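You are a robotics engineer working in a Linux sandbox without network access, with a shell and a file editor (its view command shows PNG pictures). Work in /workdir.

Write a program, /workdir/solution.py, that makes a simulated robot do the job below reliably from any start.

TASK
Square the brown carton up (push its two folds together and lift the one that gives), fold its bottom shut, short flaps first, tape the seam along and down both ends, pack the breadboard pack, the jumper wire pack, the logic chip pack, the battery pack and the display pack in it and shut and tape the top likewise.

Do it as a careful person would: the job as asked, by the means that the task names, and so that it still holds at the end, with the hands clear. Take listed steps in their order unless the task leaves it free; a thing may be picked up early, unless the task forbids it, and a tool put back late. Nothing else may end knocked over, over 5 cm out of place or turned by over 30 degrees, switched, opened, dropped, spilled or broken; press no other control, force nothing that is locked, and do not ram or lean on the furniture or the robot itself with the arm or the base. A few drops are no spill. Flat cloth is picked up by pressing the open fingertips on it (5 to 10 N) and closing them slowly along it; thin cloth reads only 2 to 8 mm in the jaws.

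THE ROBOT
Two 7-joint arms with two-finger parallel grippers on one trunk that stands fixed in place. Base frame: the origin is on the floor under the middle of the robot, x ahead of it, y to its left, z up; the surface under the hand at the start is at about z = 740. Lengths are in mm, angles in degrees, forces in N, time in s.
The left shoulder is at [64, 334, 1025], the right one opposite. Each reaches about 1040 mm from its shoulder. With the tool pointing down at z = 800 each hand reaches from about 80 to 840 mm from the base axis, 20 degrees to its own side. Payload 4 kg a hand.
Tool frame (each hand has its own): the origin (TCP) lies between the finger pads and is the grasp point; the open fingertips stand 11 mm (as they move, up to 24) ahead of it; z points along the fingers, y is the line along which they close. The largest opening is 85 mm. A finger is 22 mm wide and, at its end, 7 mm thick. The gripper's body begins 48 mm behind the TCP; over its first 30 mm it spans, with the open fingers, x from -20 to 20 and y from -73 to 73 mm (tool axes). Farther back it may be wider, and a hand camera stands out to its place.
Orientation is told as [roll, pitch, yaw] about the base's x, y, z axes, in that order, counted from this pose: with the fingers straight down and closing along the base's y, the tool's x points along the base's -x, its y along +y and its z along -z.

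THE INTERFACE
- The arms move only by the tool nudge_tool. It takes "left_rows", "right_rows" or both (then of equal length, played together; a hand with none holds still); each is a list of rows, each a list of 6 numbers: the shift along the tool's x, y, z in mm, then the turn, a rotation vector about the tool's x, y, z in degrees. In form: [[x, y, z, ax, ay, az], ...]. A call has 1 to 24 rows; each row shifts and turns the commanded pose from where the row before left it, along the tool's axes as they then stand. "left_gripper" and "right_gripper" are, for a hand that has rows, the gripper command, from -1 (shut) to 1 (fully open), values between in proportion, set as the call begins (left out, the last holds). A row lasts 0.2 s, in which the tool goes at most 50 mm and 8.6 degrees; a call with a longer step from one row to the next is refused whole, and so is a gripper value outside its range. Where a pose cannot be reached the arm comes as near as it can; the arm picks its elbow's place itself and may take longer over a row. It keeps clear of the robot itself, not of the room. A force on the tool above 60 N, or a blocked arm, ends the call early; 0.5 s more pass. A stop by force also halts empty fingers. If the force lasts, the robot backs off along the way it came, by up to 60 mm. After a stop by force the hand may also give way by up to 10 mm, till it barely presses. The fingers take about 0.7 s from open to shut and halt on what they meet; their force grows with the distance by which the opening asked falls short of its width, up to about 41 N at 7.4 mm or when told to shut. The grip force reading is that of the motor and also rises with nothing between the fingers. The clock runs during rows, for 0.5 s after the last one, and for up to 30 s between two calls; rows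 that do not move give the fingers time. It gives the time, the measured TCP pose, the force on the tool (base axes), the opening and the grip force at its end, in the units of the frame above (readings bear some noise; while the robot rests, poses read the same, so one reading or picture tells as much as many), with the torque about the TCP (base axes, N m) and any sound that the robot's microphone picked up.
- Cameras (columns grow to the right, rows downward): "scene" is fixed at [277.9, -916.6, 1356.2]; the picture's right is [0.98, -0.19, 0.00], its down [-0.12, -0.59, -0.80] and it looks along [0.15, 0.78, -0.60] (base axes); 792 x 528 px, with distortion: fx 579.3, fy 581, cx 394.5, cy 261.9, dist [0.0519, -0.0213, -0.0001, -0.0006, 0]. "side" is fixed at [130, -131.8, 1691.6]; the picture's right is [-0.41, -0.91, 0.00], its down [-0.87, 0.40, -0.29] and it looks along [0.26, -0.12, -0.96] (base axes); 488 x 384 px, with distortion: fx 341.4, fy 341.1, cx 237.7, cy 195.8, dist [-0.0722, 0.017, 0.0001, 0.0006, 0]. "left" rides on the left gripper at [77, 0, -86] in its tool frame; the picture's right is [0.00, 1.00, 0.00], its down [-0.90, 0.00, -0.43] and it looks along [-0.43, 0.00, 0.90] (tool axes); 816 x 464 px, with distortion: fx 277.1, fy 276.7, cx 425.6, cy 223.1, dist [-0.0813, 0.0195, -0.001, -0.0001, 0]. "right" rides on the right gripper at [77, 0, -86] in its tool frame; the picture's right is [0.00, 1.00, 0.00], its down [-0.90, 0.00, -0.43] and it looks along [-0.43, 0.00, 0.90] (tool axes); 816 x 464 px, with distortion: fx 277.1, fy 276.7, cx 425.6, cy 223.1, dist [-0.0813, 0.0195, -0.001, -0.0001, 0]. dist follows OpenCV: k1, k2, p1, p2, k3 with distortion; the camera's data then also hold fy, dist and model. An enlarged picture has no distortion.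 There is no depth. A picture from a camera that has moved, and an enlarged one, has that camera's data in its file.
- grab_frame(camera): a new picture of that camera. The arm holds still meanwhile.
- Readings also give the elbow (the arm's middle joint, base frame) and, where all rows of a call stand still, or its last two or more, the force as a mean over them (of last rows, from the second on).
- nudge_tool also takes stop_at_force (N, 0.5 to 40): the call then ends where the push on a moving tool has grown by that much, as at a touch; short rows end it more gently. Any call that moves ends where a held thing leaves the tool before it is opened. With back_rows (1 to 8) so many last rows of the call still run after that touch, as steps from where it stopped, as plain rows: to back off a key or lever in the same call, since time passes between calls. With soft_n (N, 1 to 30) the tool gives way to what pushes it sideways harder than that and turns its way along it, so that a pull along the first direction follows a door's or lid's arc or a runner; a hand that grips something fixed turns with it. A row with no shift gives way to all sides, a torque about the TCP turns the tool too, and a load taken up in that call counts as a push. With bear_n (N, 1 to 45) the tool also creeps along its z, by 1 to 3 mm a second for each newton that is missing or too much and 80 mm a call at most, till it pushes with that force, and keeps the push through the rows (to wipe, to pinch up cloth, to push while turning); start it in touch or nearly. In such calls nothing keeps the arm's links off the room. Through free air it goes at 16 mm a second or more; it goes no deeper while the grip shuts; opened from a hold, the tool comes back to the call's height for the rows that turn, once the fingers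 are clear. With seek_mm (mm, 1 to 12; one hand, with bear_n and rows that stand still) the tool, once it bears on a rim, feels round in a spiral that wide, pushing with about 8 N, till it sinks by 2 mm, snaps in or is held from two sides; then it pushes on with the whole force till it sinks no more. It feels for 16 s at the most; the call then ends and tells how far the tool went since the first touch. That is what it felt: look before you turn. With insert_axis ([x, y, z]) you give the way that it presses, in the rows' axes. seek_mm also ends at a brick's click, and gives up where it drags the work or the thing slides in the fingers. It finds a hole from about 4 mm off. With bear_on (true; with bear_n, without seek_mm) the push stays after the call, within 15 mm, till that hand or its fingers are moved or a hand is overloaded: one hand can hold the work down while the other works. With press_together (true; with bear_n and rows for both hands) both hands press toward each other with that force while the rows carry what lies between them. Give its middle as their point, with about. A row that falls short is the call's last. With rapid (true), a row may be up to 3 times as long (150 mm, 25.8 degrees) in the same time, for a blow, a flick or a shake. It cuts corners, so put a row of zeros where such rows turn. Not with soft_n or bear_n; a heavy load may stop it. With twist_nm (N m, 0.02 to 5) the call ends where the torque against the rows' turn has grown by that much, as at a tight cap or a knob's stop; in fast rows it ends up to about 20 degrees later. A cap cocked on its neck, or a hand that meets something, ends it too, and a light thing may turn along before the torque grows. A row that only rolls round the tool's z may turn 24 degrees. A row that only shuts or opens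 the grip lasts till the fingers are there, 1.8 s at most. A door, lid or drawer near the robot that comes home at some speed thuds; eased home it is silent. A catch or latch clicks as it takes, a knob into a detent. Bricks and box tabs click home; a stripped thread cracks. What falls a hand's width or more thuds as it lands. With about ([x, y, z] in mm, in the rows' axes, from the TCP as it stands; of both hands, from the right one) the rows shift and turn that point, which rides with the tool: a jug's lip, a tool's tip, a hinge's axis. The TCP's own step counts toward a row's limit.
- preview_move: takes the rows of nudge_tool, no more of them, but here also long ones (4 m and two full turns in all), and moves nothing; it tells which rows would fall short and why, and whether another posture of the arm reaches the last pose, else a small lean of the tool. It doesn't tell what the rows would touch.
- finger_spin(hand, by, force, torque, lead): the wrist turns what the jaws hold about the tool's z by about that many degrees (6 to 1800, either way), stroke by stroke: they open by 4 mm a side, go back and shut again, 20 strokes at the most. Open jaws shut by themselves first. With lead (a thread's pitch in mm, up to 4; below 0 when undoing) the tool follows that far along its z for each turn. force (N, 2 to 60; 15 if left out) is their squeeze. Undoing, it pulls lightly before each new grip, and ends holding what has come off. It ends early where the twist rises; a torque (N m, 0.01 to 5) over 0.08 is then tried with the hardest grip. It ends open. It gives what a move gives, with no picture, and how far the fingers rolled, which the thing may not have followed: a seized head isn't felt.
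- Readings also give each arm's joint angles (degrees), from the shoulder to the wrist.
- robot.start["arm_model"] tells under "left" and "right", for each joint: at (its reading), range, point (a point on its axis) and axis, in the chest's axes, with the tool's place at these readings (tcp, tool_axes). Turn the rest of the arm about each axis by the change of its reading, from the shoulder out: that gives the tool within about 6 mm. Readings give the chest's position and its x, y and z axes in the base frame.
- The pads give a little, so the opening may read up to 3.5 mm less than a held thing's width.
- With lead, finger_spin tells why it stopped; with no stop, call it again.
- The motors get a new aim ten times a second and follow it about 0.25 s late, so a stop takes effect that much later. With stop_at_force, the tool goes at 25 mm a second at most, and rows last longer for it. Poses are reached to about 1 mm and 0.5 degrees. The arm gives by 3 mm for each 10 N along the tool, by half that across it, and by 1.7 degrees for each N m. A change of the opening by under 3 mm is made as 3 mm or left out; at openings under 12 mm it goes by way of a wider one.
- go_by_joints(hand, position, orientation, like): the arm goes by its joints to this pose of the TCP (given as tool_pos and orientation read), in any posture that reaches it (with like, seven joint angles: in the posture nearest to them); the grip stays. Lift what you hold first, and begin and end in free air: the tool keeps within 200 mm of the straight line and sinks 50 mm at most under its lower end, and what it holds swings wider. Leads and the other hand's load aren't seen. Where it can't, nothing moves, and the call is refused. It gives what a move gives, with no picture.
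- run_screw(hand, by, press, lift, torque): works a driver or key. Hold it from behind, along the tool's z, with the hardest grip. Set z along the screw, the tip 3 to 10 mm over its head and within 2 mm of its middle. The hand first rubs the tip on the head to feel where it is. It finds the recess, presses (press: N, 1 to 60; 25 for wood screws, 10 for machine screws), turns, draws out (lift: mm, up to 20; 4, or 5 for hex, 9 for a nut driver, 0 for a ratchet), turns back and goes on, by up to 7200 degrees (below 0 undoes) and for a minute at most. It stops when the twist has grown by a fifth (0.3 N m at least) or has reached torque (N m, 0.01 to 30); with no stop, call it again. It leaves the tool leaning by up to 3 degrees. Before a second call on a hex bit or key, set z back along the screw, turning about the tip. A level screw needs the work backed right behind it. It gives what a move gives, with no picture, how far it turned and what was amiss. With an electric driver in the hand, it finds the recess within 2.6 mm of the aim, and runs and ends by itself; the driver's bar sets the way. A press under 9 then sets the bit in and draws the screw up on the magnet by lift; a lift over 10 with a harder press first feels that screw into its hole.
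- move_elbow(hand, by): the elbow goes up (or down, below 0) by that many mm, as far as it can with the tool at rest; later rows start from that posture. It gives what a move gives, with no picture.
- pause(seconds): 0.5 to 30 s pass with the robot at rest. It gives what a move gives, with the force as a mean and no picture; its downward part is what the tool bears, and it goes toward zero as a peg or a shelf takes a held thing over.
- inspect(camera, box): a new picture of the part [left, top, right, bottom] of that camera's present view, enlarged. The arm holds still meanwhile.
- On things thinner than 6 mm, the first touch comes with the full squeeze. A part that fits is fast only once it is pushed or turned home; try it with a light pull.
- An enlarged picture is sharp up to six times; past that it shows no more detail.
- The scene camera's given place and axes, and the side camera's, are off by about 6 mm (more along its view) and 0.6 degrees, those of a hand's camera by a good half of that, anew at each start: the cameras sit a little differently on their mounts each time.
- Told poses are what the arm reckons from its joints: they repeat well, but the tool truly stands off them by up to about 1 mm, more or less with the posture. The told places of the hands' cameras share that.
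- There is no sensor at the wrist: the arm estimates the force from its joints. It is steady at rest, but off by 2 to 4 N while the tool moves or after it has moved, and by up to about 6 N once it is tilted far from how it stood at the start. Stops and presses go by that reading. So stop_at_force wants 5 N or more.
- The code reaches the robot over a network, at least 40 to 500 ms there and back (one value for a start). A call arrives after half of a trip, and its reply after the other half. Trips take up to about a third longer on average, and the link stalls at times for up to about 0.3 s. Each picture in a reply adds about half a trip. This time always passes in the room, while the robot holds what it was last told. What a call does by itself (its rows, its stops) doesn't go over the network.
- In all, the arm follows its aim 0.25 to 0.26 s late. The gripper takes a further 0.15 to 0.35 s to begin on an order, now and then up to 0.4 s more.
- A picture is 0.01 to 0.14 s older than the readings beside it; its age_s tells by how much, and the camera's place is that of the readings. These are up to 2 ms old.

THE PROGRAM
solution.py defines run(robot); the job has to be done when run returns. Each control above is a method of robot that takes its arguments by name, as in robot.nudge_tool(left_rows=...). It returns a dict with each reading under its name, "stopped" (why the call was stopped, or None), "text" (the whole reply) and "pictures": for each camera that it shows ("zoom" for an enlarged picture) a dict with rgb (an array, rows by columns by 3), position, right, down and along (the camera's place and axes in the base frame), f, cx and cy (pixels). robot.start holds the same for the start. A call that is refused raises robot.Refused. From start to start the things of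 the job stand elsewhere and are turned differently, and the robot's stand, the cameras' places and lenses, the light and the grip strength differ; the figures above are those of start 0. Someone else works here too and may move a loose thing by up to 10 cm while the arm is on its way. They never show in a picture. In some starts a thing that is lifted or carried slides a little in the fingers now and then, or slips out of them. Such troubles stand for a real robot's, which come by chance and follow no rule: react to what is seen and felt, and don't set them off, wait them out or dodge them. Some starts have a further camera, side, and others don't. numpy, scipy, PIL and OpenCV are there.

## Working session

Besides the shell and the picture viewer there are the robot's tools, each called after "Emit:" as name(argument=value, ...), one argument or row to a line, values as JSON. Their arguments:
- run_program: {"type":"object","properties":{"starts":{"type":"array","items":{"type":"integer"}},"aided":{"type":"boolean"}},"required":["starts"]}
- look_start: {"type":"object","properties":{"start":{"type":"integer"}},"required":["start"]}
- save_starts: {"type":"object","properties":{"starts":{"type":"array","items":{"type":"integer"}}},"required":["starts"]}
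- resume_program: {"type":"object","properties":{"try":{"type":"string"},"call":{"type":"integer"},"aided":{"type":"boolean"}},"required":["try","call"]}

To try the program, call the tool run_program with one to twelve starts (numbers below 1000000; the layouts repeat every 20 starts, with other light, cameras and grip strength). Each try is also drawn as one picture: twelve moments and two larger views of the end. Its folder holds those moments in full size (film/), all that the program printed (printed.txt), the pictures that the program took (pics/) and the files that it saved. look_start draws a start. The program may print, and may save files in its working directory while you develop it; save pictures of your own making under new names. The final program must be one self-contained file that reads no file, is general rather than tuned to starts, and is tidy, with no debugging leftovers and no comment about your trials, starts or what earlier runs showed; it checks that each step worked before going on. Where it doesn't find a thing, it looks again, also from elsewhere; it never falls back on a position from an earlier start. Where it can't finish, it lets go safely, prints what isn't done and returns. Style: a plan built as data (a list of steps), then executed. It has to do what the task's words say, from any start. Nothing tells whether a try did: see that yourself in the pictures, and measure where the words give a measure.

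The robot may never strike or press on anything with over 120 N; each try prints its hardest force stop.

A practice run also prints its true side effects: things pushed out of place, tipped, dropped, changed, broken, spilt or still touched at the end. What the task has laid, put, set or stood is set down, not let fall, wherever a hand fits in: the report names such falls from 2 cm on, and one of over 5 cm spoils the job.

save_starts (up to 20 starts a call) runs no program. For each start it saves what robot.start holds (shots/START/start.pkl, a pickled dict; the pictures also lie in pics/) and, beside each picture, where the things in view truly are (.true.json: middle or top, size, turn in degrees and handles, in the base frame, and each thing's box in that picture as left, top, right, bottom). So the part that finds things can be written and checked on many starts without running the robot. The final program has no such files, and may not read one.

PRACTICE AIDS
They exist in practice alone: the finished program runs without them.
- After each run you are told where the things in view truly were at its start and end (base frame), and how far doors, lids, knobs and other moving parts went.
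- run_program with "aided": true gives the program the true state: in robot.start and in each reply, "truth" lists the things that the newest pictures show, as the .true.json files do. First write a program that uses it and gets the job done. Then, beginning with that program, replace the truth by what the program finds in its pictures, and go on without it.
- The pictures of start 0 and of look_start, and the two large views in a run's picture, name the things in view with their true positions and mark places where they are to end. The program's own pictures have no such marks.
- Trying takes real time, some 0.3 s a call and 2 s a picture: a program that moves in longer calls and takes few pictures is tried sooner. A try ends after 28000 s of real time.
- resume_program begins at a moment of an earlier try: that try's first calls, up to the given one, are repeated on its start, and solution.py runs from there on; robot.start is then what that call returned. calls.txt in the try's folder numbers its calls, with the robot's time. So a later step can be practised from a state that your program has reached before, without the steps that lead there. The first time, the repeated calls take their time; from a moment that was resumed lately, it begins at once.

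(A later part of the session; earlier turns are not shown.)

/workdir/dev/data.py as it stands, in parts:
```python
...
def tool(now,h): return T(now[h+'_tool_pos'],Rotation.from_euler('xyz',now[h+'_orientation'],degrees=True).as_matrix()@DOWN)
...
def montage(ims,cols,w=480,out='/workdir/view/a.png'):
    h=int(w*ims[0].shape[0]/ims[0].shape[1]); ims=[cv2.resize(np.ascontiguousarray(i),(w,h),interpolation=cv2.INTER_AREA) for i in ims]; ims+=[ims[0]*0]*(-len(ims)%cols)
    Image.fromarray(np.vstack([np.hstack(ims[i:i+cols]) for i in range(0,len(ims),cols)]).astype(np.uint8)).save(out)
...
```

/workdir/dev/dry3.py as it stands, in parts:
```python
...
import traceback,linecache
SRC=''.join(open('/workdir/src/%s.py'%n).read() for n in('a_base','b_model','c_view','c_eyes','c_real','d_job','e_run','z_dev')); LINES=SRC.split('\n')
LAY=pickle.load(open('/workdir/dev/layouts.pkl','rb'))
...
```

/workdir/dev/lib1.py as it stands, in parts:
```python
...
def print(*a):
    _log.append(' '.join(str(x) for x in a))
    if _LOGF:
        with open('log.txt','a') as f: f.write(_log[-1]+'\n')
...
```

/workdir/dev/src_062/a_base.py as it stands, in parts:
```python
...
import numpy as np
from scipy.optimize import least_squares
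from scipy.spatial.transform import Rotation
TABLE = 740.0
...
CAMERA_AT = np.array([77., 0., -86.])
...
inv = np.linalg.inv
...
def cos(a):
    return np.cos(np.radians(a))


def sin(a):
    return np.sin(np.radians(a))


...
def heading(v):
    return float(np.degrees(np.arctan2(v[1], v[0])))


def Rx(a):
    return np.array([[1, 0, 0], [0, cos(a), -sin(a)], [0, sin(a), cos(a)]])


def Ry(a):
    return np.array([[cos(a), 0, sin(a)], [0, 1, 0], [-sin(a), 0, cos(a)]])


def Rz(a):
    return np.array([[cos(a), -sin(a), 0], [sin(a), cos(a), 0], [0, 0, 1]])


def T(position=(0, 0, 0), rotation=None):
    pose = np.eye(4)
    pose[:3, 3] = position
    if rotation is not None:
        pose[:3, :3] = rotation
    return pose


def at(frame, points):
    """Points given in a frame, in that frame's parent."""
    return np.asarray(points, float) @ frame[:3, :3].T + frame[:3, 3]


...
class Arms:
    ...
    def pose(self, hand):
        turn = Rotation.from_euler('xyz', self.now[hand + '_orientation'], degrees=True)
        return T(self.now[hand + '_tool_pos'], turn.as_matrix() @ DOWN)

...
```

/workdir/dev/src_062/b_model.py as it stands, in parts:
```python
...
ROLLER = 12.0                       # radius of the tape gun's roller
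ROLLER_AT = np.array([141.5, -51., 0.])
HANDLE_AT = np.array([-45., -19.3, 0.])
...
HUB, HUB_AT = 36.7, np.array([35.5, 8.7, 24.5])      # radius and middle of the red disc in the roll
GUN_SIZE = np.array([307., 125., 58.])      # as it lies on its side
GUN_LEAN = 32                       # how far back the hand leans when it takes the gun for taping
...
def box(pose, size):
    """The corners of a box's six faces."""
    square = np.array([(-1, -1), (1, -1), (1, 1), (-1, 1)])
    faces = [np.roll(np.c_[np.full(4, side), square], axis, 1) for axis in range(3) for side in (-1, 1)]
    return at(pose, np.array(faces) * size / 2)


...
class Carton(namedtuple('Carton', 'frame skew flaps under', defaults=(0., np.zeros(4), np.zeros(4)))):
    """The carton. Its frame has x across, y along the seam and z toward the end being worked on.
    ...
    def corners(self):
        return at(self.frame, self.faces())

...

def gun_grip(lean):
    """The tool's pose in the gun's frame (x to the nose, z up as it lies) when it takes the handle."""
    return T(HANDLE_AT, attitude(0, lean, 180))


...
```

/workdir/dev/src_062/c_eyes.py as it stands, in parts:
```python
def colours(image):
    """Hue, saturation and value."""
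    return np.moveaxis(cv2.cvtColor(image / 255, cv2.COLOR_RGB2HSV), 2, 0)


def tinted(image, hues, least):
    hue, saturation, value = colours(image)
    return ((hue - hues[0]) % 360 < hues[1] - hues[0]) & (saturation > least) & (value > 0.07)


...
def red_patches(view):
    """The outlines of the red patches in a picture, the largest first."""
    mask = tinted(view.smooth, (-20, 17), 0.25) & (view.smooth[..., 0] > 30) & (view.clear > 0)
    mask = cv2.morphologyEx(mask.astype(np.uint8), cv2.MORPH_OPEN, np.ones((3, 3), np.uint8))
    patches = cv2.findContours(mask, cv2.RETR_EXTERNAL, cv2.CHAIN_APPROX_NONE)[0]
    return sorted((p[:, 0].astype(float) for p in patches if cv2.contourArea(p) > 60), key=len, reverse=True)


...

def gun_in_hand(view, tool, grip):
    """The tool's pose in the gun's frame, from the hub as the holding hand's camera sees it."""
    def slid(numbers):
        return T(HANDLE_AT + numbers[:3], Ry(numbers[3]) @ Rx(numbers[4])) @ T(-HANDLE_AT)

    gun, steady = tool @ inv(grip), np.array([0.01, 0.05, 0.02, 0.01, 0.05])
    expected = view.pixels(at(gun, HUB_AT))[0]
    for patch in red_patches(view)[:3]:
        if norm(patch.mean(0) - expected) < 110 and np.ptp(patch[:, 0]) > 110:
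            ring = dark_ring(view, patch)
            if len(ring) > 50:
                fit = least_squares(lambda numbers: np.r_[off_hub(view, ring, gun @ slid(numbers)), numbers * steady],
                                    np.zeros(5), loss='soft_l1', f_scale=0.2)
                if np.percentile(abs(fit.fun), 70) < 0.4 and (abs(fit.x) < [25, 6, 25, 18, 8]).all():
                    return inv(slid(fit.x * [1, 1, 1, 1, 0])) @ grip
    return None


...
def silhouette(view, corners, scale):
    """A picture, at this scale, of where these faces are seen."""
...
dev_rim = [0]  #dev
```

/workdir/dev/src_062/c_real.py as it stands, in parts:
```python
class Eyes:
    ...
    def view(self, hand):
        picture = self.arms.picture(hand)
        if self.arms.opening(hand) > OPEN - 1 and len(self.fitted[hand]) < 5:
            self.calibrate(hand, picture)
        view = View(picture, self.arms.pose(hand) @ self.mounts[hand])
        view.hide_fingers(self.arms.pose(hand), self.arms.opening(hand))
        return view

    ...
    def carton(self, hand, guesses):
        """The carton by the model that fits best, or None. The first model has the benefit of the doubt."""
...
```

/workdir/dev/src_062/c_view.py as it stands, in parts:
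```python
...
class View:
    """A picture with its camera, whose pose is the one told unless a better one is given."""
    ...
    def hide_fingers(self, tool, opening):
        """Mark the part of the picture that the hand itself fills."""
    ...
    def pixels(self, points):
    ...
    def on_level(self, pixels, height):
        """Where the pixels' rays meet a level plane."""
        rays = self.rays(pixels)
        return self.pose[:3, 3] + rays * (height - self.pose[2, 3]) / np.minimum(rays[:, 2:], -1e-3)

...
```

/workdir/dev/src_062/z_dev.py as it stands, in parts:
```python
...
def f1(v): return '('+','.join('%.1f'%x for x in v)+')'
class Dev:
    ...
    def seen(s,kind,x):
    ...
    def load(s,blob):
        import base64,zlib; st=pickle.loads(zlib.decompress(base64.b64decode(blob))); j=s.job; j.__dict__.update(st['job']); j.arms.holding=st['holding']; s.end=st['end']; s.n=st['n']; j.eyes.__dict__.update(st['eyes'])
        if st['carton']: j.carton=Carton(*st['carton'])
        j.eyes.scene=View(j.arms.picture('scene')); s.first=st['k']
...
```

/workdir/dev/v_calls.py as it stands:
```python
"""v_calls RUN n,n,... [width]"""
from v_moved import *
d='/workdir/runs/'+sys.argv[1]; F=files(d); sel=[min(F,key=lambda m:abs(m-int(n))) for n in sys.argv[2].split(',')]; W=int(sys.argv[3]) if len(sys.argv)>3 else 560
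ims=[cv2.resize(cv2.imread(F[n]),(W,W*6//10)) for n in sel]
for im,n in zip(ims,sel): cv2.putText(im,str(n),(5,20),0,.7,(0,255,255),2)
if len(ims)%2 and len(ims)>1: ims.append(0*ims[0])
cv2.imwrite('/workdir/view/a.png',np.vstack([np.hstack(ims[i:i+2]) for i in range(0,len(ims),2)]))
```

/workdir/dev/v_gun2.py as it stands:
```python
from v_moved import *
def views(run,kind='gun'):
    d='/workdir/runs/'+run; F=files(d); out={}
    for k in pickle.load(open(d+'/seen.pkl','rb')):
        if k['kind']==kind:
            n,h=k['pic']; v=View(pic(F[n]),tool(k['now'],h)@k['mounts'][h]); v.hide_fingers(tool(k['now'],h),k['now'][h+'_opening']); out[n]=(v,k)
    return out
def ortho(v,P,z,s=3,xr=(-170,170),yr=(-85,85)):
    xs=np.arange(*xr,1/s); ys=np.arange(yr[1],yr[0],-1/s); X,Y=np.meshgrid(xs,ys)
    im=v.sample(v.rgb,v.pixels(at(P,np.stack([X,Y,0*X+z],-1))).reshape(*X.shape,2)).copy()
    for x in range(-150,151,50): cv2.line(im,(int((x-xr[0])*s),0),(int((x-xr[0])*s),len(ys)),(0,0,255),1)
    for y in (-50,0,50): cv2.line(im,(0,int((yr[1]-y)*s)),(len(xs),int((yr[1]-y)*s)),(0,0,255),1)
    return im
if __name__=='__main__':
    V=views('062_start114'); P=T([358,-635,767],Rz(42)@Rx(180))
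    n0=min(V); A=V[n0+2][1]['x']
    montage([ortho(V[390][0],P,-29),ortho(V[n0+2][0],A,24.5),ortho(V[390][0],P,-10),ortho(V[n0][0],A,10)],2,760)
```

View /workdir/view/a.png

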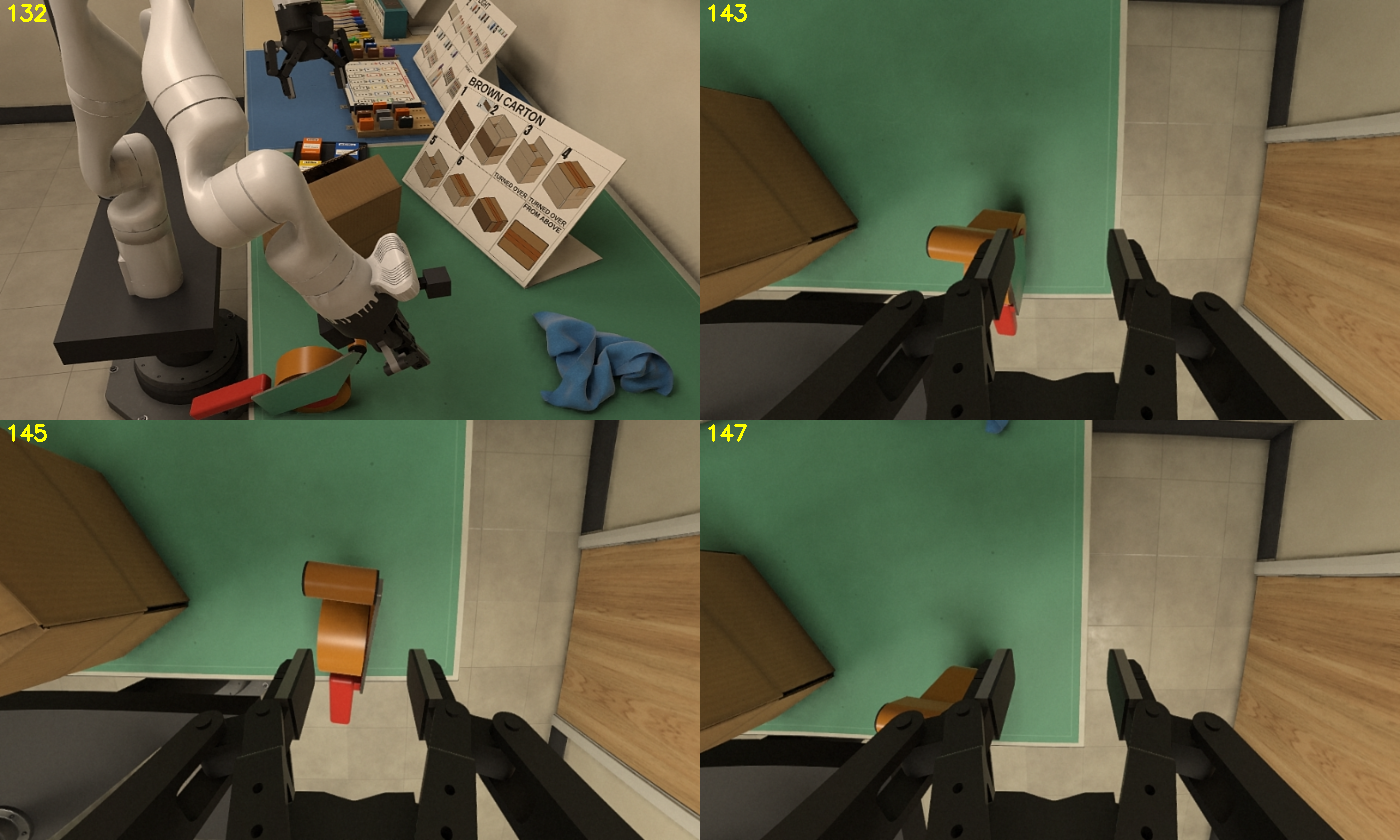

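```bash
cd /workdir && python3 - <<'E'
s=open('dev/v_gun2.py').read()
s=s.replace("n,h=k['pic']; v=View(pic(F[n]),tool(k['now'],h)@k['mounts'][h]); v.hide_fingers(tool(k['now'],h),k['now'][h+'_opening']); out[n]=(v,k)",
"n,h=k['pic']; p=pic(F[n]); t=View(p).pose@inv(T(CAMERA_AT,k['mounts'][h][:3,:3])); v=View(p,t@k['mounts'][h]); v.hide_fingers(t,k['now'].get(h+'_opening',50)); out[n]=(v,k)")
s=s.replace("    n0=min(V); A=V[n0+2][1]['x']","    n0=min(V); A=V[n0+2][1]['x']; print(V[390][1]['now'].keys())")
open('dev/v_gun2.py','w').write(s)
E
./py dev/v_gun2.py
```

```text
dict_keys(['stopped', 'taken'])
```

View /workdir/view/a.png

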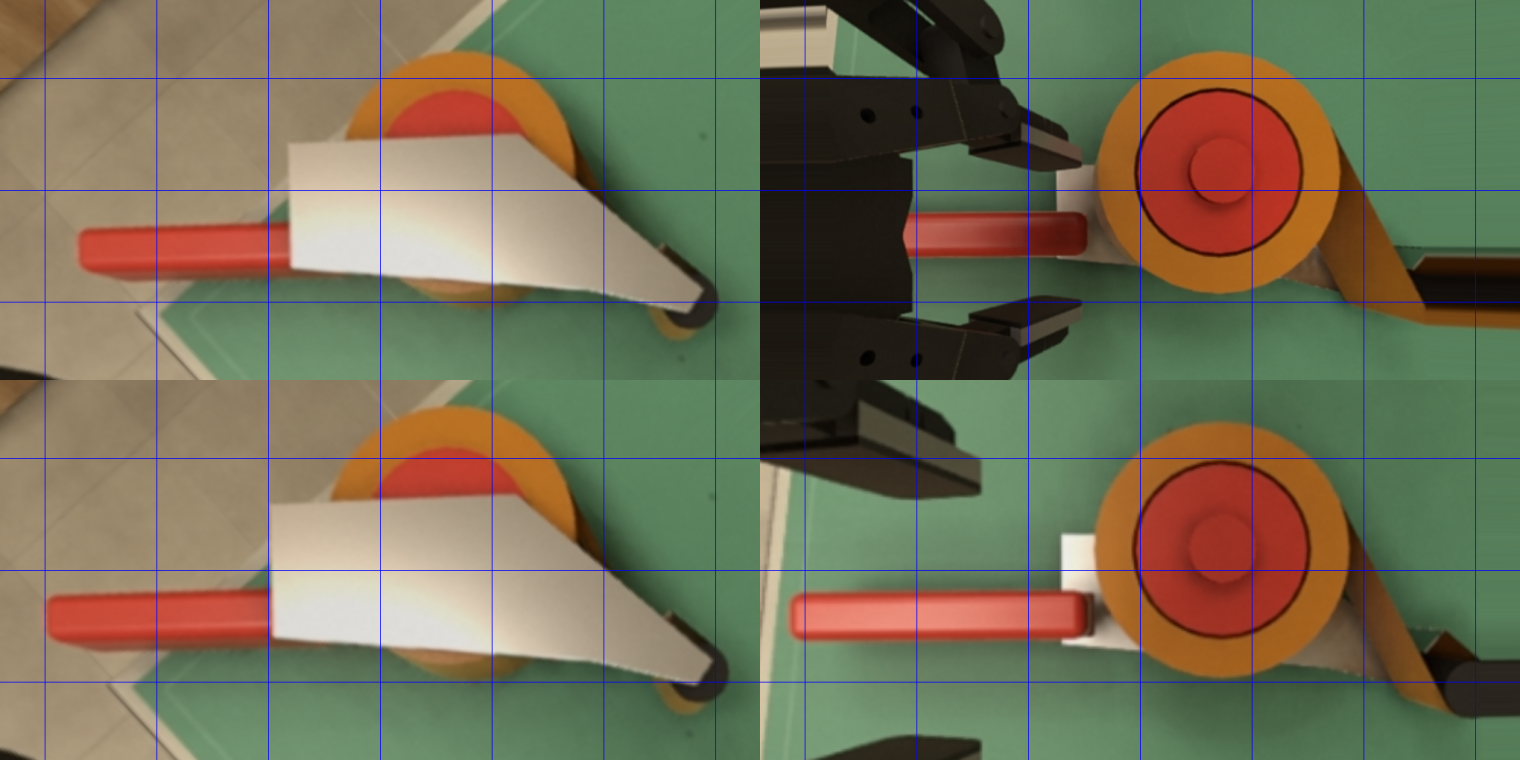

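```bash
cd /workdir && ./py dev/v_calls.py 051_start18 385,388,392,394 600; cat dev/kin2.py | head -60; sed -n 1,60p dev/dry.py
```

```text
import numpy as np
from lib1 import *
from builtins import print
import kin
L1,L2,L3=421.,314.5,309.5
SH={'left':np.array([60,330,1025.]),'right':np.array([60,-330,1025.])}
SG={'left':np.array([-1,1,1,1,1,1,1]),'right':np.array([1,1,-1,1,-1,1,-1])}
LIM=kin.LIM
def chain(h,q):
    q=np.array(q)*SG[h]; return Rz(q[0])@Ry(q[1])@Rz(q[2])@Ry(q[3])@Rz(q[4])@Ry(q[5])@Rz(q[6])
RT={h:chain(h,kin.M[h]['at']).T@np.array(kin.M[h]['tool_axes']).T for h in SH}
RT={h:np.round(RT[h]) for h in RT}
SW=np.radians(np.arange(-120,121,5.))
def wrap(a): return (a+180)%360-180
def sols(h,P,SW=SW):
    """array [swivel, flip(2), 7], elbow positions; None if out of reach"""
    W=P[:3,3]-L3*P[:3,2]; d=W-SH[h]; D=np.linalg.norm(d)
    c4=(D*D-L1*L1-L2*L2)/(2*L1*L2)
    if abs(c4)>1: return None
    q4=np.degrees(np.arccos(c4)); n=d/D; up=np.array([0,0,1.])-n*n[2]; up/=np.linalg.norm(up); sd=np.cross(n,up)
    a=(L1*L1-L2*L2+D*D)/(2*D); r=np.sqrt(L1*L1-a*a)
    E=a*n+r*(np.cos(SW)[:,None]*up+np.sin(SW)[:,None]*sd); u=E/L1; f=(d-E)/L2
    y=np.cross(u,f); y/=np.linalg.norm(y,axis=1,keepdims=True)
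    q1=np.arctan2(u[:,1],u[:,0]); q2=np.arccos(u[:,2]); y2=np.stack([-np.sin(q1),np.cos(q1),0*q1],1)
    q3=np.arctan2(np.sum(np.cross(y2,y)*u,1),np.sum(y2*y,1))
    R4=np.stack([np.cross(y,f),y,f],2); Mx=np.transpose(R4,(0,2,1))@(P[:3,:3]@RT[h].T)
    q6=np.arccos(np.clip(Mx[:,2,2],-1,1)); q5=np.arctan2(Mx[:,1,2],Mx[:,0,2]); q7=np.arctan2(Mx[:,2,1],-Mx[:,2,0])
    Q=np.degrees(np.stack([q1,q2,q3,0*q1+np.radians(q4),q5,q6,q7],1))
    Q2=Q.copy(); Q2[:,4]+=180; Q2[:,5]*=-1; Q2[:,6]+=180
    return wrap(np.stack([Q,Q2],1)*SG[h]),E+SH[h],W
def margin(h,P,flip=None,roll=True):
    s=sols(h,P)
    if s is None: return -99,None
    Q,E,W=s; m=np.minimum(Q-LIM[:,0],LIM[:,1]-Q)
    if not roll: m=m[:,:,:6]
    m=m.min(2); m=np.minimum(m,((E[:,2]-860)/5)[:,None])
    if flip is not None: m[:,1-flip]=-99
    i=np.unravel_index(m.argmax(),m.shape); return m[i],Q[i]
if __name__=='__main__':
    print(RT)
    for h in SH: print(margin(h,kin.fk(h,kin.M[h]['at'])[0]))
"""dry.py: run solution.py on an ideal robot, tracking joint margins"""
import sys,pickle,runpy,os,builtins
import lib1,col
from lib1 import *
from kin2 import sols
print=builtins.print
class Dry:
    class Refused(Exception): pass
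    def __init__(s,start,truth=()):
        s.start=pickle.load(open('/workdir/shots/%d/start.pkl'%start,'rb')); s.t=0; s.truth=list(truth)
        s.P={h:T(s.start[h+'_tool_pos'],rpy2R(s.start[h+'_orientation'])) for h in HANDS}
        s.q={h:np.array(s.start[h+'_joint angles']) for h in HANDS}; s.w={h:85. for h in HANDS}; s.low={h:99 for h in HANDS}; s.n=0; s.held=None
    def tag(s):
        import traceback
        return [f.name+':%d'%f.lineno for f in traceback.extract_stack() if f.filename=='<string>' and f.name not in('call','move','move_one','both','roll','run','main','steps','go')][-2:]
    W={}; H=[]
    def warn(s,h,m,q):
        t=s.tag(); k=(t[-1].split(':')[0],h,s.G['dev'].end)
        if k not in s.W or m<s.W[k][0]: s.W[k]=(m,t,s.n+1,q)
    def rep(s):
        r=dict(t=s.t,text='',stopped=None,truth=s.truth,pictures={}); s.n+=1
        for h in HANDS:
            r.update({h+'_tool_pos':s.P[h][:3,3].copy(),h+'_orientation':R2rpy(s.P[h][:3,:3]),h+'_wrist_force':[0,0,0],h+'_opening':s.w[h],h+'_joint angles':s.q[h],h+'_gripper_force':0,h+'_moment':[0,0,0]})
        return r
    def track(s,h,far=False):
        S=sols(h,s.P[h],np.radians(np.arange(-130,131,1.5)))
        if S is None: return -99
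        Q=S[0].reshape(-1,7); Q=s.q[h]+wrap(Q-s.q[h]); m=np.minimum(Q-LIM[:,0],LIM[:,1]-Q).min(1)
        d=np.linalg.norm(Q-s.q[h],axis=1); i=(d+(0 if far else 1.)*(np.maximum(3-m,0)**2*4)+np.maximum(d-45,0)*20).argmin(); s.jump=d[i]; s.q[h]=Q[i]; return m[i]
    def nudge_tool(s,**a):
        lo={h:(99,0) for h in HANDS}; near=(99,)
        for h in HANDS:
            if h+'_gripper' in a: s.w[h]=42.5*(a[h+'_gripper']+1)
        n=len(a.get('left_rows',a.get('right_rows')))
        for k in range(n):
            for h in HANDS:
                if h+'_rows' not in a: continue
                r=a[h+'_rows'][k]
                s.P[h]=s.P[h]@T(r[:3],Rot.from_rotvec(r[3:],degrees=True).as_matrix()); m=s.track(h)
                if m<lo[h][0]: lo[h]=m,s.q[h]
            A={h:col.arm(h,s.P[h],s.q[h],s.w[h]) for h in HANDS}
            if s.held is not None: A['right']=np.vstack([A['right'],col.put(col.gun(),s.P['right']@inv(s.held))])
            g=col.gap(A['left'],A['right'])
            if g[0]<near[0]: near=g
        for h in HANDS:
            if lo[h][0]<3: s.warn(h,lo[h][0],np.round(lo[h][1]))
        if near[0]<7: s.warn('gap',near[0],np.round(near[1]))
        s.H.append((s.n+1,s.tag()[-1],[np.round(s.q[h]).astype(int) for h in HANDS])); s.t+=.8+.2*n; return s.rep()
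    def go_by_joints(s,hand,position,orientation,like=None):
        s.P[hand]=T(position,rpy2R(orientation)); old=s.q[hand]
        if like is not None: s.q[hand]=np.array(like)
        s.track(hand,True); s.t+=1+np.abs(old-s.q[hand]).max()/30; return s.rep()
    def pause(s,seconds): s.t+=seconds; return s.rep()
    def grab_frame(s,camera): r=s.rep(); r['pictures']={camera:s.start['pictures'].get(camera)}; return r
    def inspect(s,camera,box): r=s.rep(); r['pictures']={'zoom':s.start['pictures'].get(camera)}; return r
if __name__=='__main__':
    os.makedirs('/tmp/dry',exist_ok=True); os.chdir('/tmp/dry'); open('log.txt','w')
    import json,glob
    st=int(sys.argv[1]); tr=[t for f in glob.glob('/workdir/shots/%d/pics/*.true.json'%st) for t in json.load(open(f))['things']]
    rb=Dry(st,tr)
```

View /workdir/view/a.png

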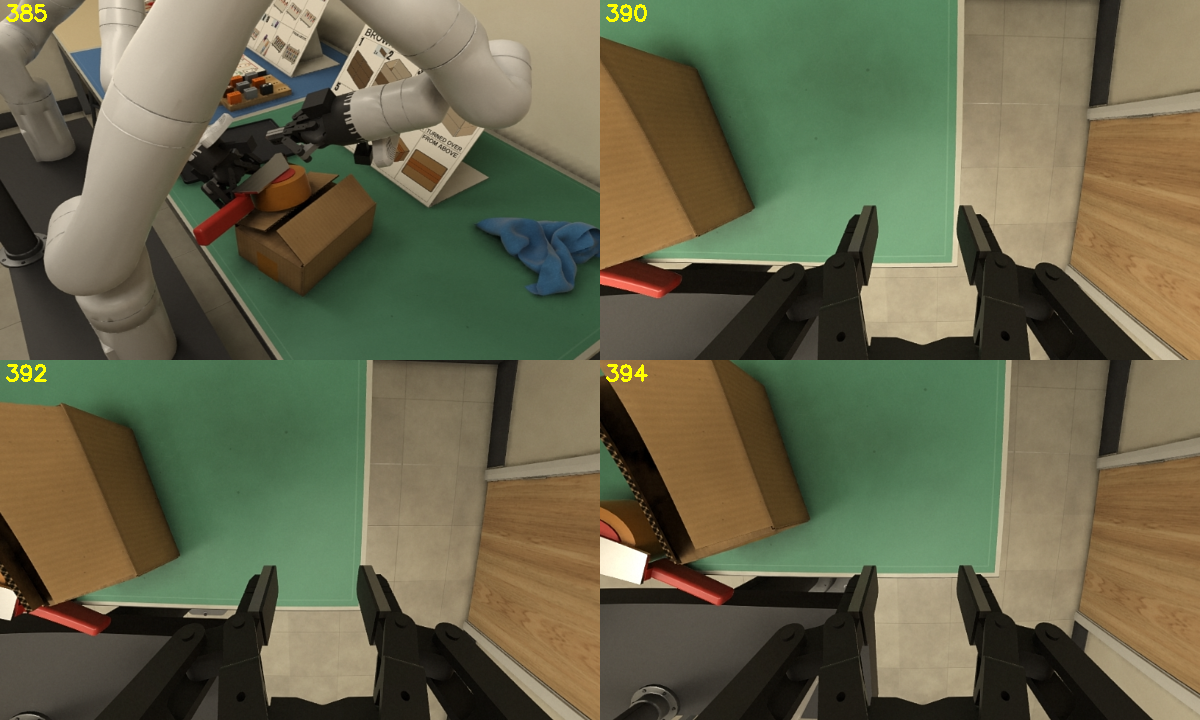

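```bash
cd /workdir && cat > /tmp/e.py <<'E'
from data import *
LAY=pickle.load(open('/workdir/dev/layouts.pkl','rb'))
for s in range(20):
    L=LAY[s]['L']; f,r=LAY[s]['edges'][:2]; c=[v for k,v in L.items() if 'cloth' in k or 'rag' in k]
    pl=[np.clip(f+140,385,480)]
    print(s,int(f),int(r),[(int(v['centre'][0]-f),int(v['centre'][1]),int(max(v['size'][:2]))) for v in c],'gun',int(L['red tape gun']['centre'][0]-f),int(L['red tape gun']['centre'][1]),end=' | ')
print(list(L))
E
./py /tmp/e.py
```

```text
0 232 -786 [] gun 195 -593 | 1 276 -742 [] gun 180 -591 | 2 280 -638 [] gun 216 -446 | 3 228 -690 [] gun 224 -550 | 4 228 -790 [] gun 171 -632 | 5 276 -742 [] gun 234 -573 | 6 280 -686 [] gun 243 -579 | 7 232 -794 [] gun 203 -593 | 8 224 -634 [] gun 233 -453 | 9 276 -738 [] gun 191 -596 | 10 232 -690 [] gun 182 -550 | 11 328 -738 [] gun 205 -612 | 12 280 -790 [] gun 244 -609 | 13 280 -686 [] gun 201 -528 | 14 232 -686 [] gun 178 -562 | 15 280 -634 [] gun 214 -511 | 16 232 -686 [] gun 201 -526 | 17 232 -686 [] gun 173 -512 | 18 228 -686 [] gun 184 -552 | 19 228 -738 [] gun 182 -594 | ['brown carton', 'breadboard pack', 'brown carton inside', 'jumper wire pack', 'logic chip pack', 'battery pack', 'display pack', 'orange resistor module', 'link module', 'brown resistor module', 'transistor module', 'black goods tray', 'brown carton left bottom flap', 'brown carton back bottom flap', 'red tape gun', 'brown carton back wall', 'brown carton back top flap', 'brown carton left wall', 'brown carton left top flap', 'brown carton front top flap', 'brown carton front bottom flap']
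```

```bash
cd /workdir && python3 - <<'E'
import re
def sub(f,a,b,n=1):
    s=open('src/'+f+'.py').read(); assert s.count(a)==n,(f,a,s.count(a)); open('src/'+f+'.py','w').write(s.replace(a,b))
sub('b_model','''GUN_SIZE = np''','''ROLL, ROLL_AT = 54.0, HUB_AT * [1, 1, 0]
GUN_SIZE = np''')
sub('b_model','''def gun_grip(lean):''','''def drum(middle, radius, *levels):
    """Points round a part of the gun that has its axis along z."""
    return np.array([middle + [radius * cos(a), radius * sin(a), z] for a in range(0, 360, 20) for z in levels])


BARE, RED, TAPED = range(3)
GUN_PARTS = (       # from the side with the plate to the side with the hub
    (BARE, np.array([(-39, 23, -29), (63, 24, -29), (143, -50, -29), (136, -59, -29), (-39, -33, -29)])),
    (RED, drum(ROLL_AT, HUB, -24.5)),
    (RED, box(T(HANDLE_AT - [44, 0, 0]), (128, 21, 28)).reshape(-1, 3)),
    (TAPED, np.r_[drum(ROLLER_AT, ROLLER, -24, 24), drum(ROLL_AT + [49, 22, 0], 1, -24, 24)]),
    (TAPED, drum(ROLL_AT, ROLL, -24, 24)),
    (RED, drum(ROLL_AT, HUB, 24.5)))
ON_PLATE, ON_HUB, ON_NOSE = np.eye(3), Rx(180), Ry(50) @ Rx(-90)
GUN_RESTS = ON_PLATE, ON_HUB, ON_NOSE, Ry(-27) @ Rx(-90), Ry(-6) @ Rx(90)


def resting_gun(place, axes):
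    """The gun's pose when, turned like this, it touches the table with its roll over a place. The handle may overhang."""
    lowest = min((points @ axes[2]).min() for colour, points in GUN_PARTS if colour != RED)
    return T(np.r_[place[:2] - (axes @ ROLL_AT)[:2], TABLE - lowest], axes)


def is_on(rest, gun):
    return gun[2, :3] @ rest[2] > 0.9


def gun_grip(lean):''')
sub('c_eyes','''def gun_in_hand(''','''def fallen_gun(view, hidden):
    """The pose of the gun in whichever way it has come to rest. hidden: where the picture shows the carton."""
    red = tinted(view.smooth, (-20, 17), 0.25)
    taped = tinted(view.smooth, (17, 50), 0.55)
    gains = np.array([-1. * red - 0.5 * taped, 4. * red - 2, 2. * taped - 1]) * (view.clear > 0) * (red | ~hidden)

    def painted(gun):
        image = np.full(red.shape, -1, np.int8)
        for colour, points in GUN_PARTS[::1 if at(inv(gun), view.pose[:3, 3])[2] > -29 else -1]:
            cv2.fillConvexPoly(image, cv2.convexHull(np.round(view.pixels(at(gun, points))).astype(np.int32)), colour)
        return image

    def pose(numbers, rest):
        return resting_gun(numbers, Rz(numbers[2]) @ Ry(numbers[3]) @ rest)

    def loss(numbers, rest):
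        image = painted(pose(numbers, rest))
        return numbers[3] ** 2 - sum(gain[image == colour].sum() for colour, gain in enumerate(gains))

    starts = []
    for patch in red_patches(view)[:6]:
        centre, size, turn = cv2.minAreaRect(view.on_level(patch, TABLE + 30)[:, :2].astype(np.float32))
        if 55 < max(size) < 260 and min(size) < min(70, max(size) / 1.7):
            for rest in GUN_RESTS:
                for yaw in turn + 90 * (size[1] > size[0]) + np.array([0, 180]):
                    handle = at(pose([0, 0, yaw, 0], rest), HANDLE_AT - [44, 0, 0])
                    starts.append((np.r_[(view.on_level(patch.mean(0), handle[2])[0] - handle)[:2], yaw, 0], rest))
    fits = []
    for start, rest in sorted(starts, key=lambda each: loss(*each))[:5]:
        options = dict(initial_simplex=start + np.r_[np.zeros((1, 4)), np.diag([20, 20, 10, 6])], xatol=0.5, fatol=20)
        fit = minimize(loss, start, (rest,), 'Nelder-Mead', options=options)
        fits.append((fit.fun, len(fits), pose(fit.x, rest)))
    if not fits:
        return None
    value, _, gun = min(fits)
    image = painted(gun)
    dev_rim[:] = [image, np.round([fit[0] for fit in fits]), -value / (2 * (image == RED).sum() + (image == TAPED).sum())]  #dev
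    return gun if -value > 0.4 * (2 * (image == RED).sum() + (image == TAPED).sum()) else None


def gun_in_hand(''')
sub('a_base','import least_squares','import least_squares, minimize')
E
cat > dev/v_gun3.py <<'E'
from v_gun2 import *
ims=[]
def show(run,ns):
    V=views(run); C=[k for k in pickle.load(open('/workdir/runs/%s/seen.pkl'%run,'rb')) if k['kind']=='carton']
    for n in ns or sorted(V):
        v,k=V[n]; c=[x for x in C if x['pic'][0]<n]; hid=np.zeros(v.clear.shape,bool)
        if c: c=c[-1]['x']; hid=silhouette(v,Carton(*c[1][c[2]][0]).corners(),1)>0
        t=time.time(); dev_rim[:]=[None,0,0]; g=fallen_gun(v,hid); tr=k['truth'].get('red tape gun')
        print(run,n,None if g is None else (f1(g[:3,3]),'%.0f'%heading(g[:3,0]),f1(g[2,:3]*10)),dev_rim[1],'%.2f'%dev_rim[2],'%.1fs'%(time.time()-t),tr and (tr['centre'],tr['yaw']))
        im=v.rgb.copy()
        if dev_rim[0] is not None:
            for col,c in ((0,(255,255,255)),(1,(0,0,255)),(2,(255,0,255))): cv2.drawContours(im,cv2.findContours((dev_rim[0]==col).astype(np.uint8),cv2.RETR_LIST,1)[0],-1,c,1)
        ims.append(im)
if __name__=='__main__':
    show('062_start114',[386,388,390,393]); show('062_start127',[122,141,143,145,147]); show('051_start18',[394]); montage(ims[:4]+ims[5:9],2,700)
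E
./py dev/v_gun3.py
```

```text
062_start114 386 None 0 0.00 0.1s None
062_start114 388 None [1252. 3888. 1486.    0.    0.] -inf 0.6s None
062_start114 390 ('(357.9,-636.6,764.9)', '42', '(0.5,0.0,-10.0)') [-1251. -4938.   972.   504.  3418.] 0.51 0.6s None
062_start114 393 None [-287. -305. -726. -254. 4812.] 0.09 0.6s None
062_start127 122 ('(434.0,-714.9,769.7)', '-0', '(-0.0,0.0,10.0)') [-23240.  -3781.  -1556.  -1108.   -823.] 0.82 0.8s None
062_start127 141 None 0 0.00 0.1s None
062_start127 143 None 0 0.00 0.1s None
062_start127 145 None 0 0.00 0.1s None
062_start127 147 None 0 0.00 0.1s None
051_start18 394 ('(268.6,-82.4,764.7)', '66', '(0.4,0.0,-10.0)') [-8083. -3226. -3902. -1246. -3782.] 0.62 0.8s ([271.0, -81.0, 766.0], 61.0)<string>:719: RuntimeWarning: divide by zero encountered in scalar divide
```

View /workdir/view/a.png

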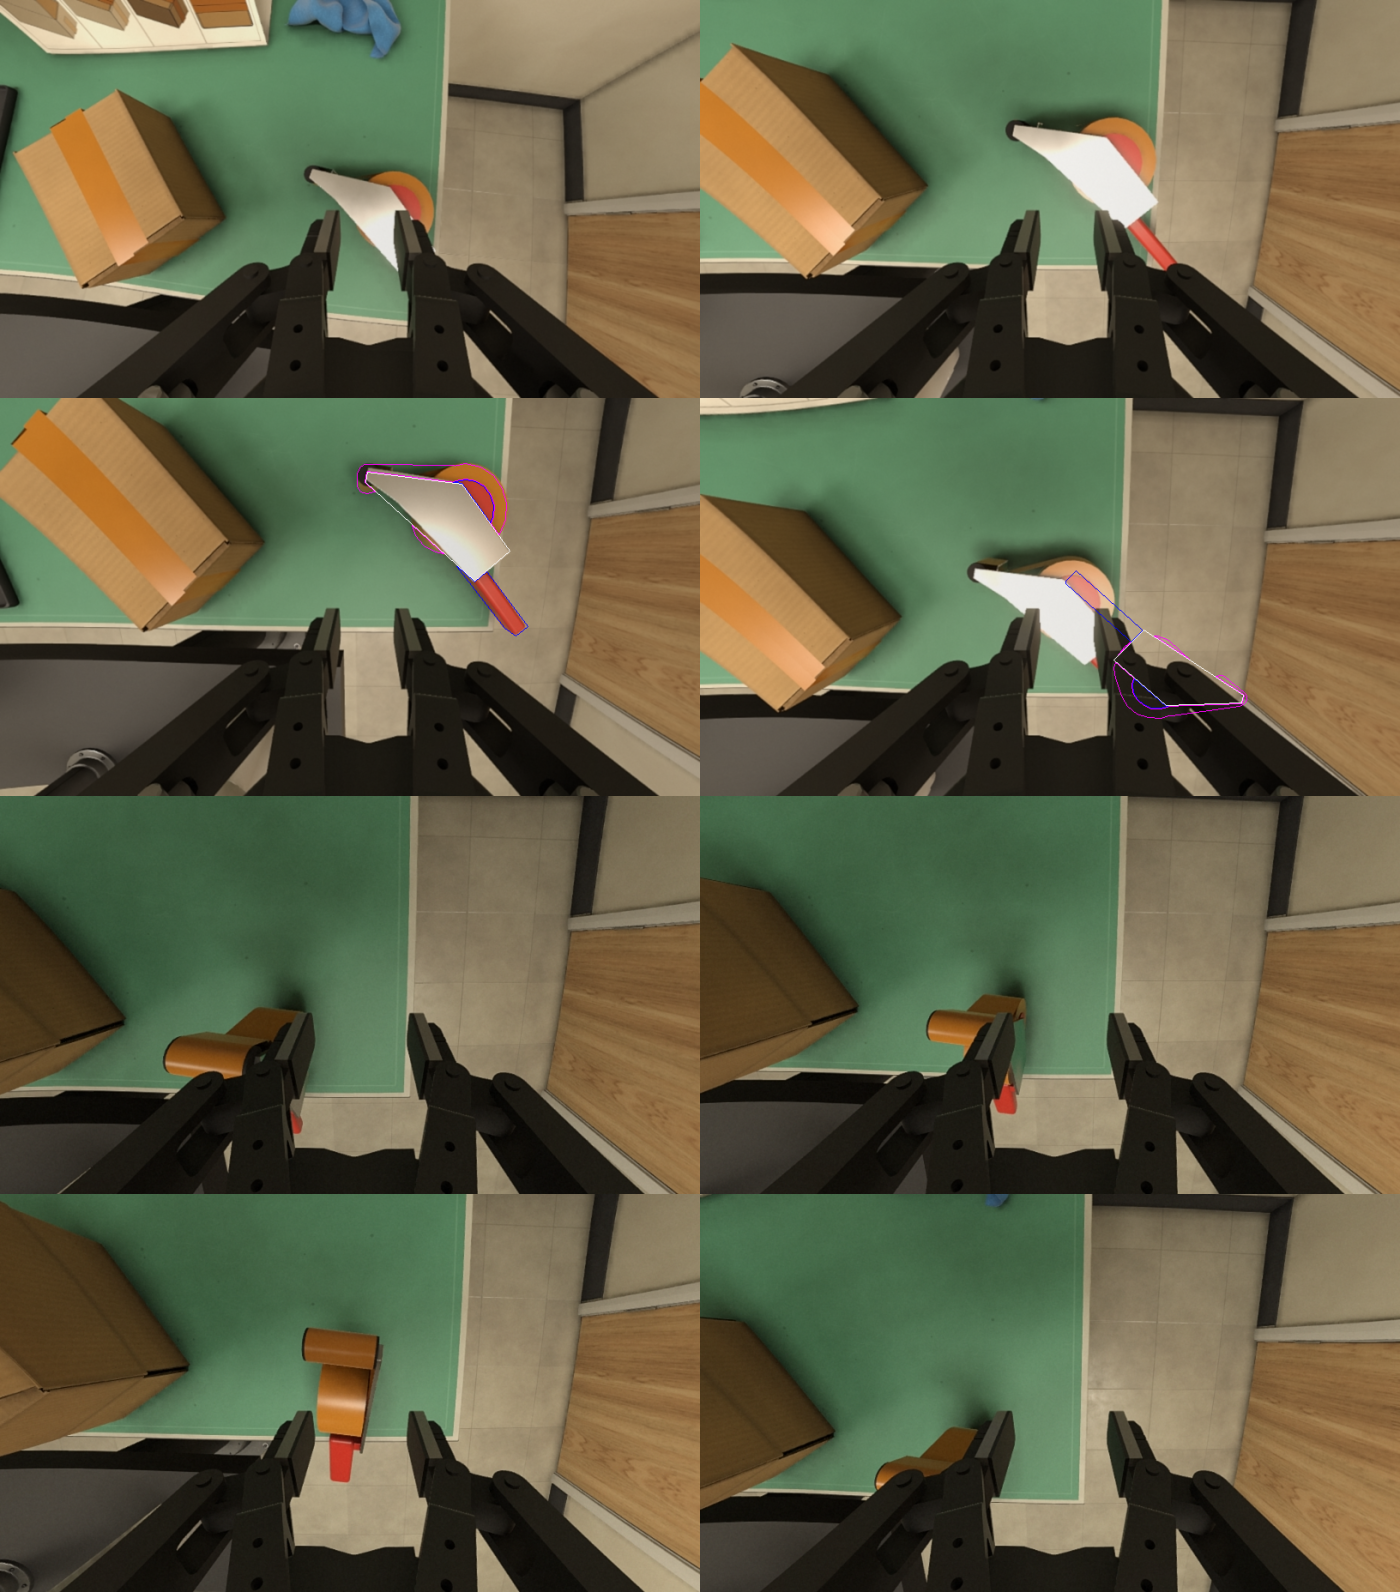

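```bash
cd /workdir && cat > dev/ed.py <<'E'
def sub(f,a,b,n=1):
    s=open('/workdir/src/'+f+'.py').read(); assert s.count(a)==n,(f,a,s.count(a)); open('/workdir/src/'+f+'.py','w').write(s.replace(a,b))
def between(f,a,b,new):
    s=open('/workdir/src/'+f+'.py').read(); i=s.index(a); j=s.index(b,i); open('/workdir/src/'+f+'.py','w').write(s[:i]+new+s[j:])
E
cat > /tmp/e.py <<'E'
from ed import *
between('c_eyes','def fallen_gun','def gun_in_hand','''def fallen_gun(view, hidden):
    """The pose of the gun in whichever way it has come to rest. hidden: where the picture shows the carton."""
    red, taped = tinted(view.smooth, (-20, 17), 0.25), tinted(view.smooth, (17, 50), 0.55)
    gains = np.array([-1. * red - 0.5 * taped, 4. * red - 2, 2. * taped - 1]) * (view.clear > 0) * (red | ~hidden)
    gains = gains[:, ::2, ::2].reshape(3, -1)

    def pose(numbers, rest):
        return resting_gun(numbers, Rz(numbers[2]) @ Ry(numbers[3]) @ rest)

    def painted(gun):
        """The pixels that the gun covers at half the picture's size, and their colours."""
        image = np.full(red[::2, ::2].shape, -1, np.int8)
        for colour, points in GUN_PARTS[::1 if at(inv(gun), view.pose[:3, 3])[2] > -29 else -1]:
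            hull = cv2.convexHull(np.round(view.pixels(at(gun, points)) * 4).astype(np.int32))
            cv2.fillConvexPoly(image, hull, colour, shift=3)
        covered = np.flatnonzero(image >= 0)
        return image.flat[covered], covered

    def loss(numbers, rest):
        return 0.3 * numbers[3] ** 2 - gains[painted(pose(numbers, rest))].sum()

    def refined(start, rest):
        simplex = start + np.r_[np.zeros((1, 4)), np.diag([20, 20, 10, 6])]
        fit = minimize(loss, start, (rest,), 'Nelder-Mead', options=dict(initial_simplex=simplex, xatol=0.5, fatol=5))
        return -fit.fun, pose(fit.x, rest)

    def starts(rest):
        for patch in red_patches(view)[:5]:
            for yaw in range(0, 360, 15):
                handle = at(pose([0, 0, yaw, 0], rest), HANDLE_AT - [44, 0, 0])
                yield np.r_[(view.on_level(patch.mean(0), handle[2])[0] - handle)[:2], yaw, 0]

    fits = [refined(start, rest) for rest in GUN_RESTS for start in sorted(starts(rest), key=lambda s: loss(s, rest))[:2]]
    if not fits:
        return None
    gain, gun = max(fits, key=lambda fit: fit[0])
    colours_seen = painted(gun)[0]
    dev_rim[:] = [painted(gun), np.round([fit[0] for fit in fits]), gain / (2 * (colours_seen == RED).sum() + (colours_seen == TAPED).sum() + 1)]  #dev
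    return gun if gain > 100 + 0.35 * (2 * (colours_seen == RED).sum() + (colours_seen == TAPED).sum()) else None


''')
s=open('/workdir/dev/v_gun3.py').read()
s=s.replace("            for col,c in","            I=np.full(v.clear[::2,::2].shape,-1,np.int8); I.flat[dev_rim[0][1]]=dev_rim[0][0]; dev_rim[0]=I.repeat(2,0).repeat(2,1)\n            for col,c in")
s=s.replace("def show(run,ns):\n    V=views(run);","def show(run,ns,kind='gun'):\n    V=views(run,kind);").replace("montage(ims[:4]+ims[5:9],2,700)","show('062_start114',list(views('062_start114','pack'))[:2],'pack'); show('062_start116',list(views('062_start116','carton'))[2:5],'carton'); montage([ims[i] for i in(1,6,7,10)],2,600)")
open('/workdir/dev/v_gun3.py','w').write(s)
E
./py /tmp/e.py && ./py dev/v_gun3.py
```

```text
062_start114 386 None [ 156.  146.   91. -263.   -0.   -0.  116.  121.  114.  115.] 0.03 1.6s None
062_start114 388 None [ -347.    -0.  -354.  -431. -1967. -1957.  -438.  -526.  -390.  -424.] -0.00 1.5s None
062_start114 390 None [-103. -199.  265.  168.   -0.   -0. -168. -130. -126. -198.] 0.11 1.7s None
062_start114 393 None [ 44.  49. -48. 177.  -0.  -0.  14.  67.  54.  69.] 0.09 1.5s None
062_start127 122 ('(434.1,-715.1,769.1)', '-0', '(-0.0,0.0,10.0)') [5869.  188.  998.  460. 1127. 1019.  453.  263.  222.  126.] 0.83 1.5s None
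062_start127 141 None 0 0.00 0.2s None
062_start127 143 None 0 0.00 0.2s None
062_start127 145 None [  260.   252.    55.   264. -1004. -1021.   243.   267.   933.   246.] 0.28 1.3s None
062_start127 147 None 0 0.00 0.2s None
051_start18 394 ('(268.9,-81.4,764.5)', '66', '(0.3,0.0,-10.0)') [ 961.  972. 1995. 1962. 1761.  386.  957. 1011.  951.  921.] 0.60 1.6s ([271.0, -81.0, 766.0], 61.0)
062_start114 185 None [   -0.    -0.  -579.  -557. -1671.    -0.  -955. -1003.  -909.  -989.] -0.00 0.6s None
062_start114 188 None [   -0.  -164.    -0.   -50. -2340. -2325.  -109.    -0.   -18.    -0.] -0.00 0.7s None
062_start116 45 ('(435.1,-616.2,769.5)', '-0', '(0.1,0.0,10.0)') [1423. 1380.  696.  576.   26.   88.  795.  752.  411.  401.] 0.83 1.0s None
062_start116 59 ('(434.8,-615.1,771.2)', '2', '(0.6,0.0,10.0)') [ 678.  650.  433.  421. -304. -262.  332.  372.  368.  302.] 0.94 0.5s None
062_start116 72 ('(436.1,-615.8,770.0)', '1', '(0.3,0.0,10.0)') [ 673.  664.  412.  360. -279. -177.  346.  234.  351.  295.] 0.93 0.6s None
```

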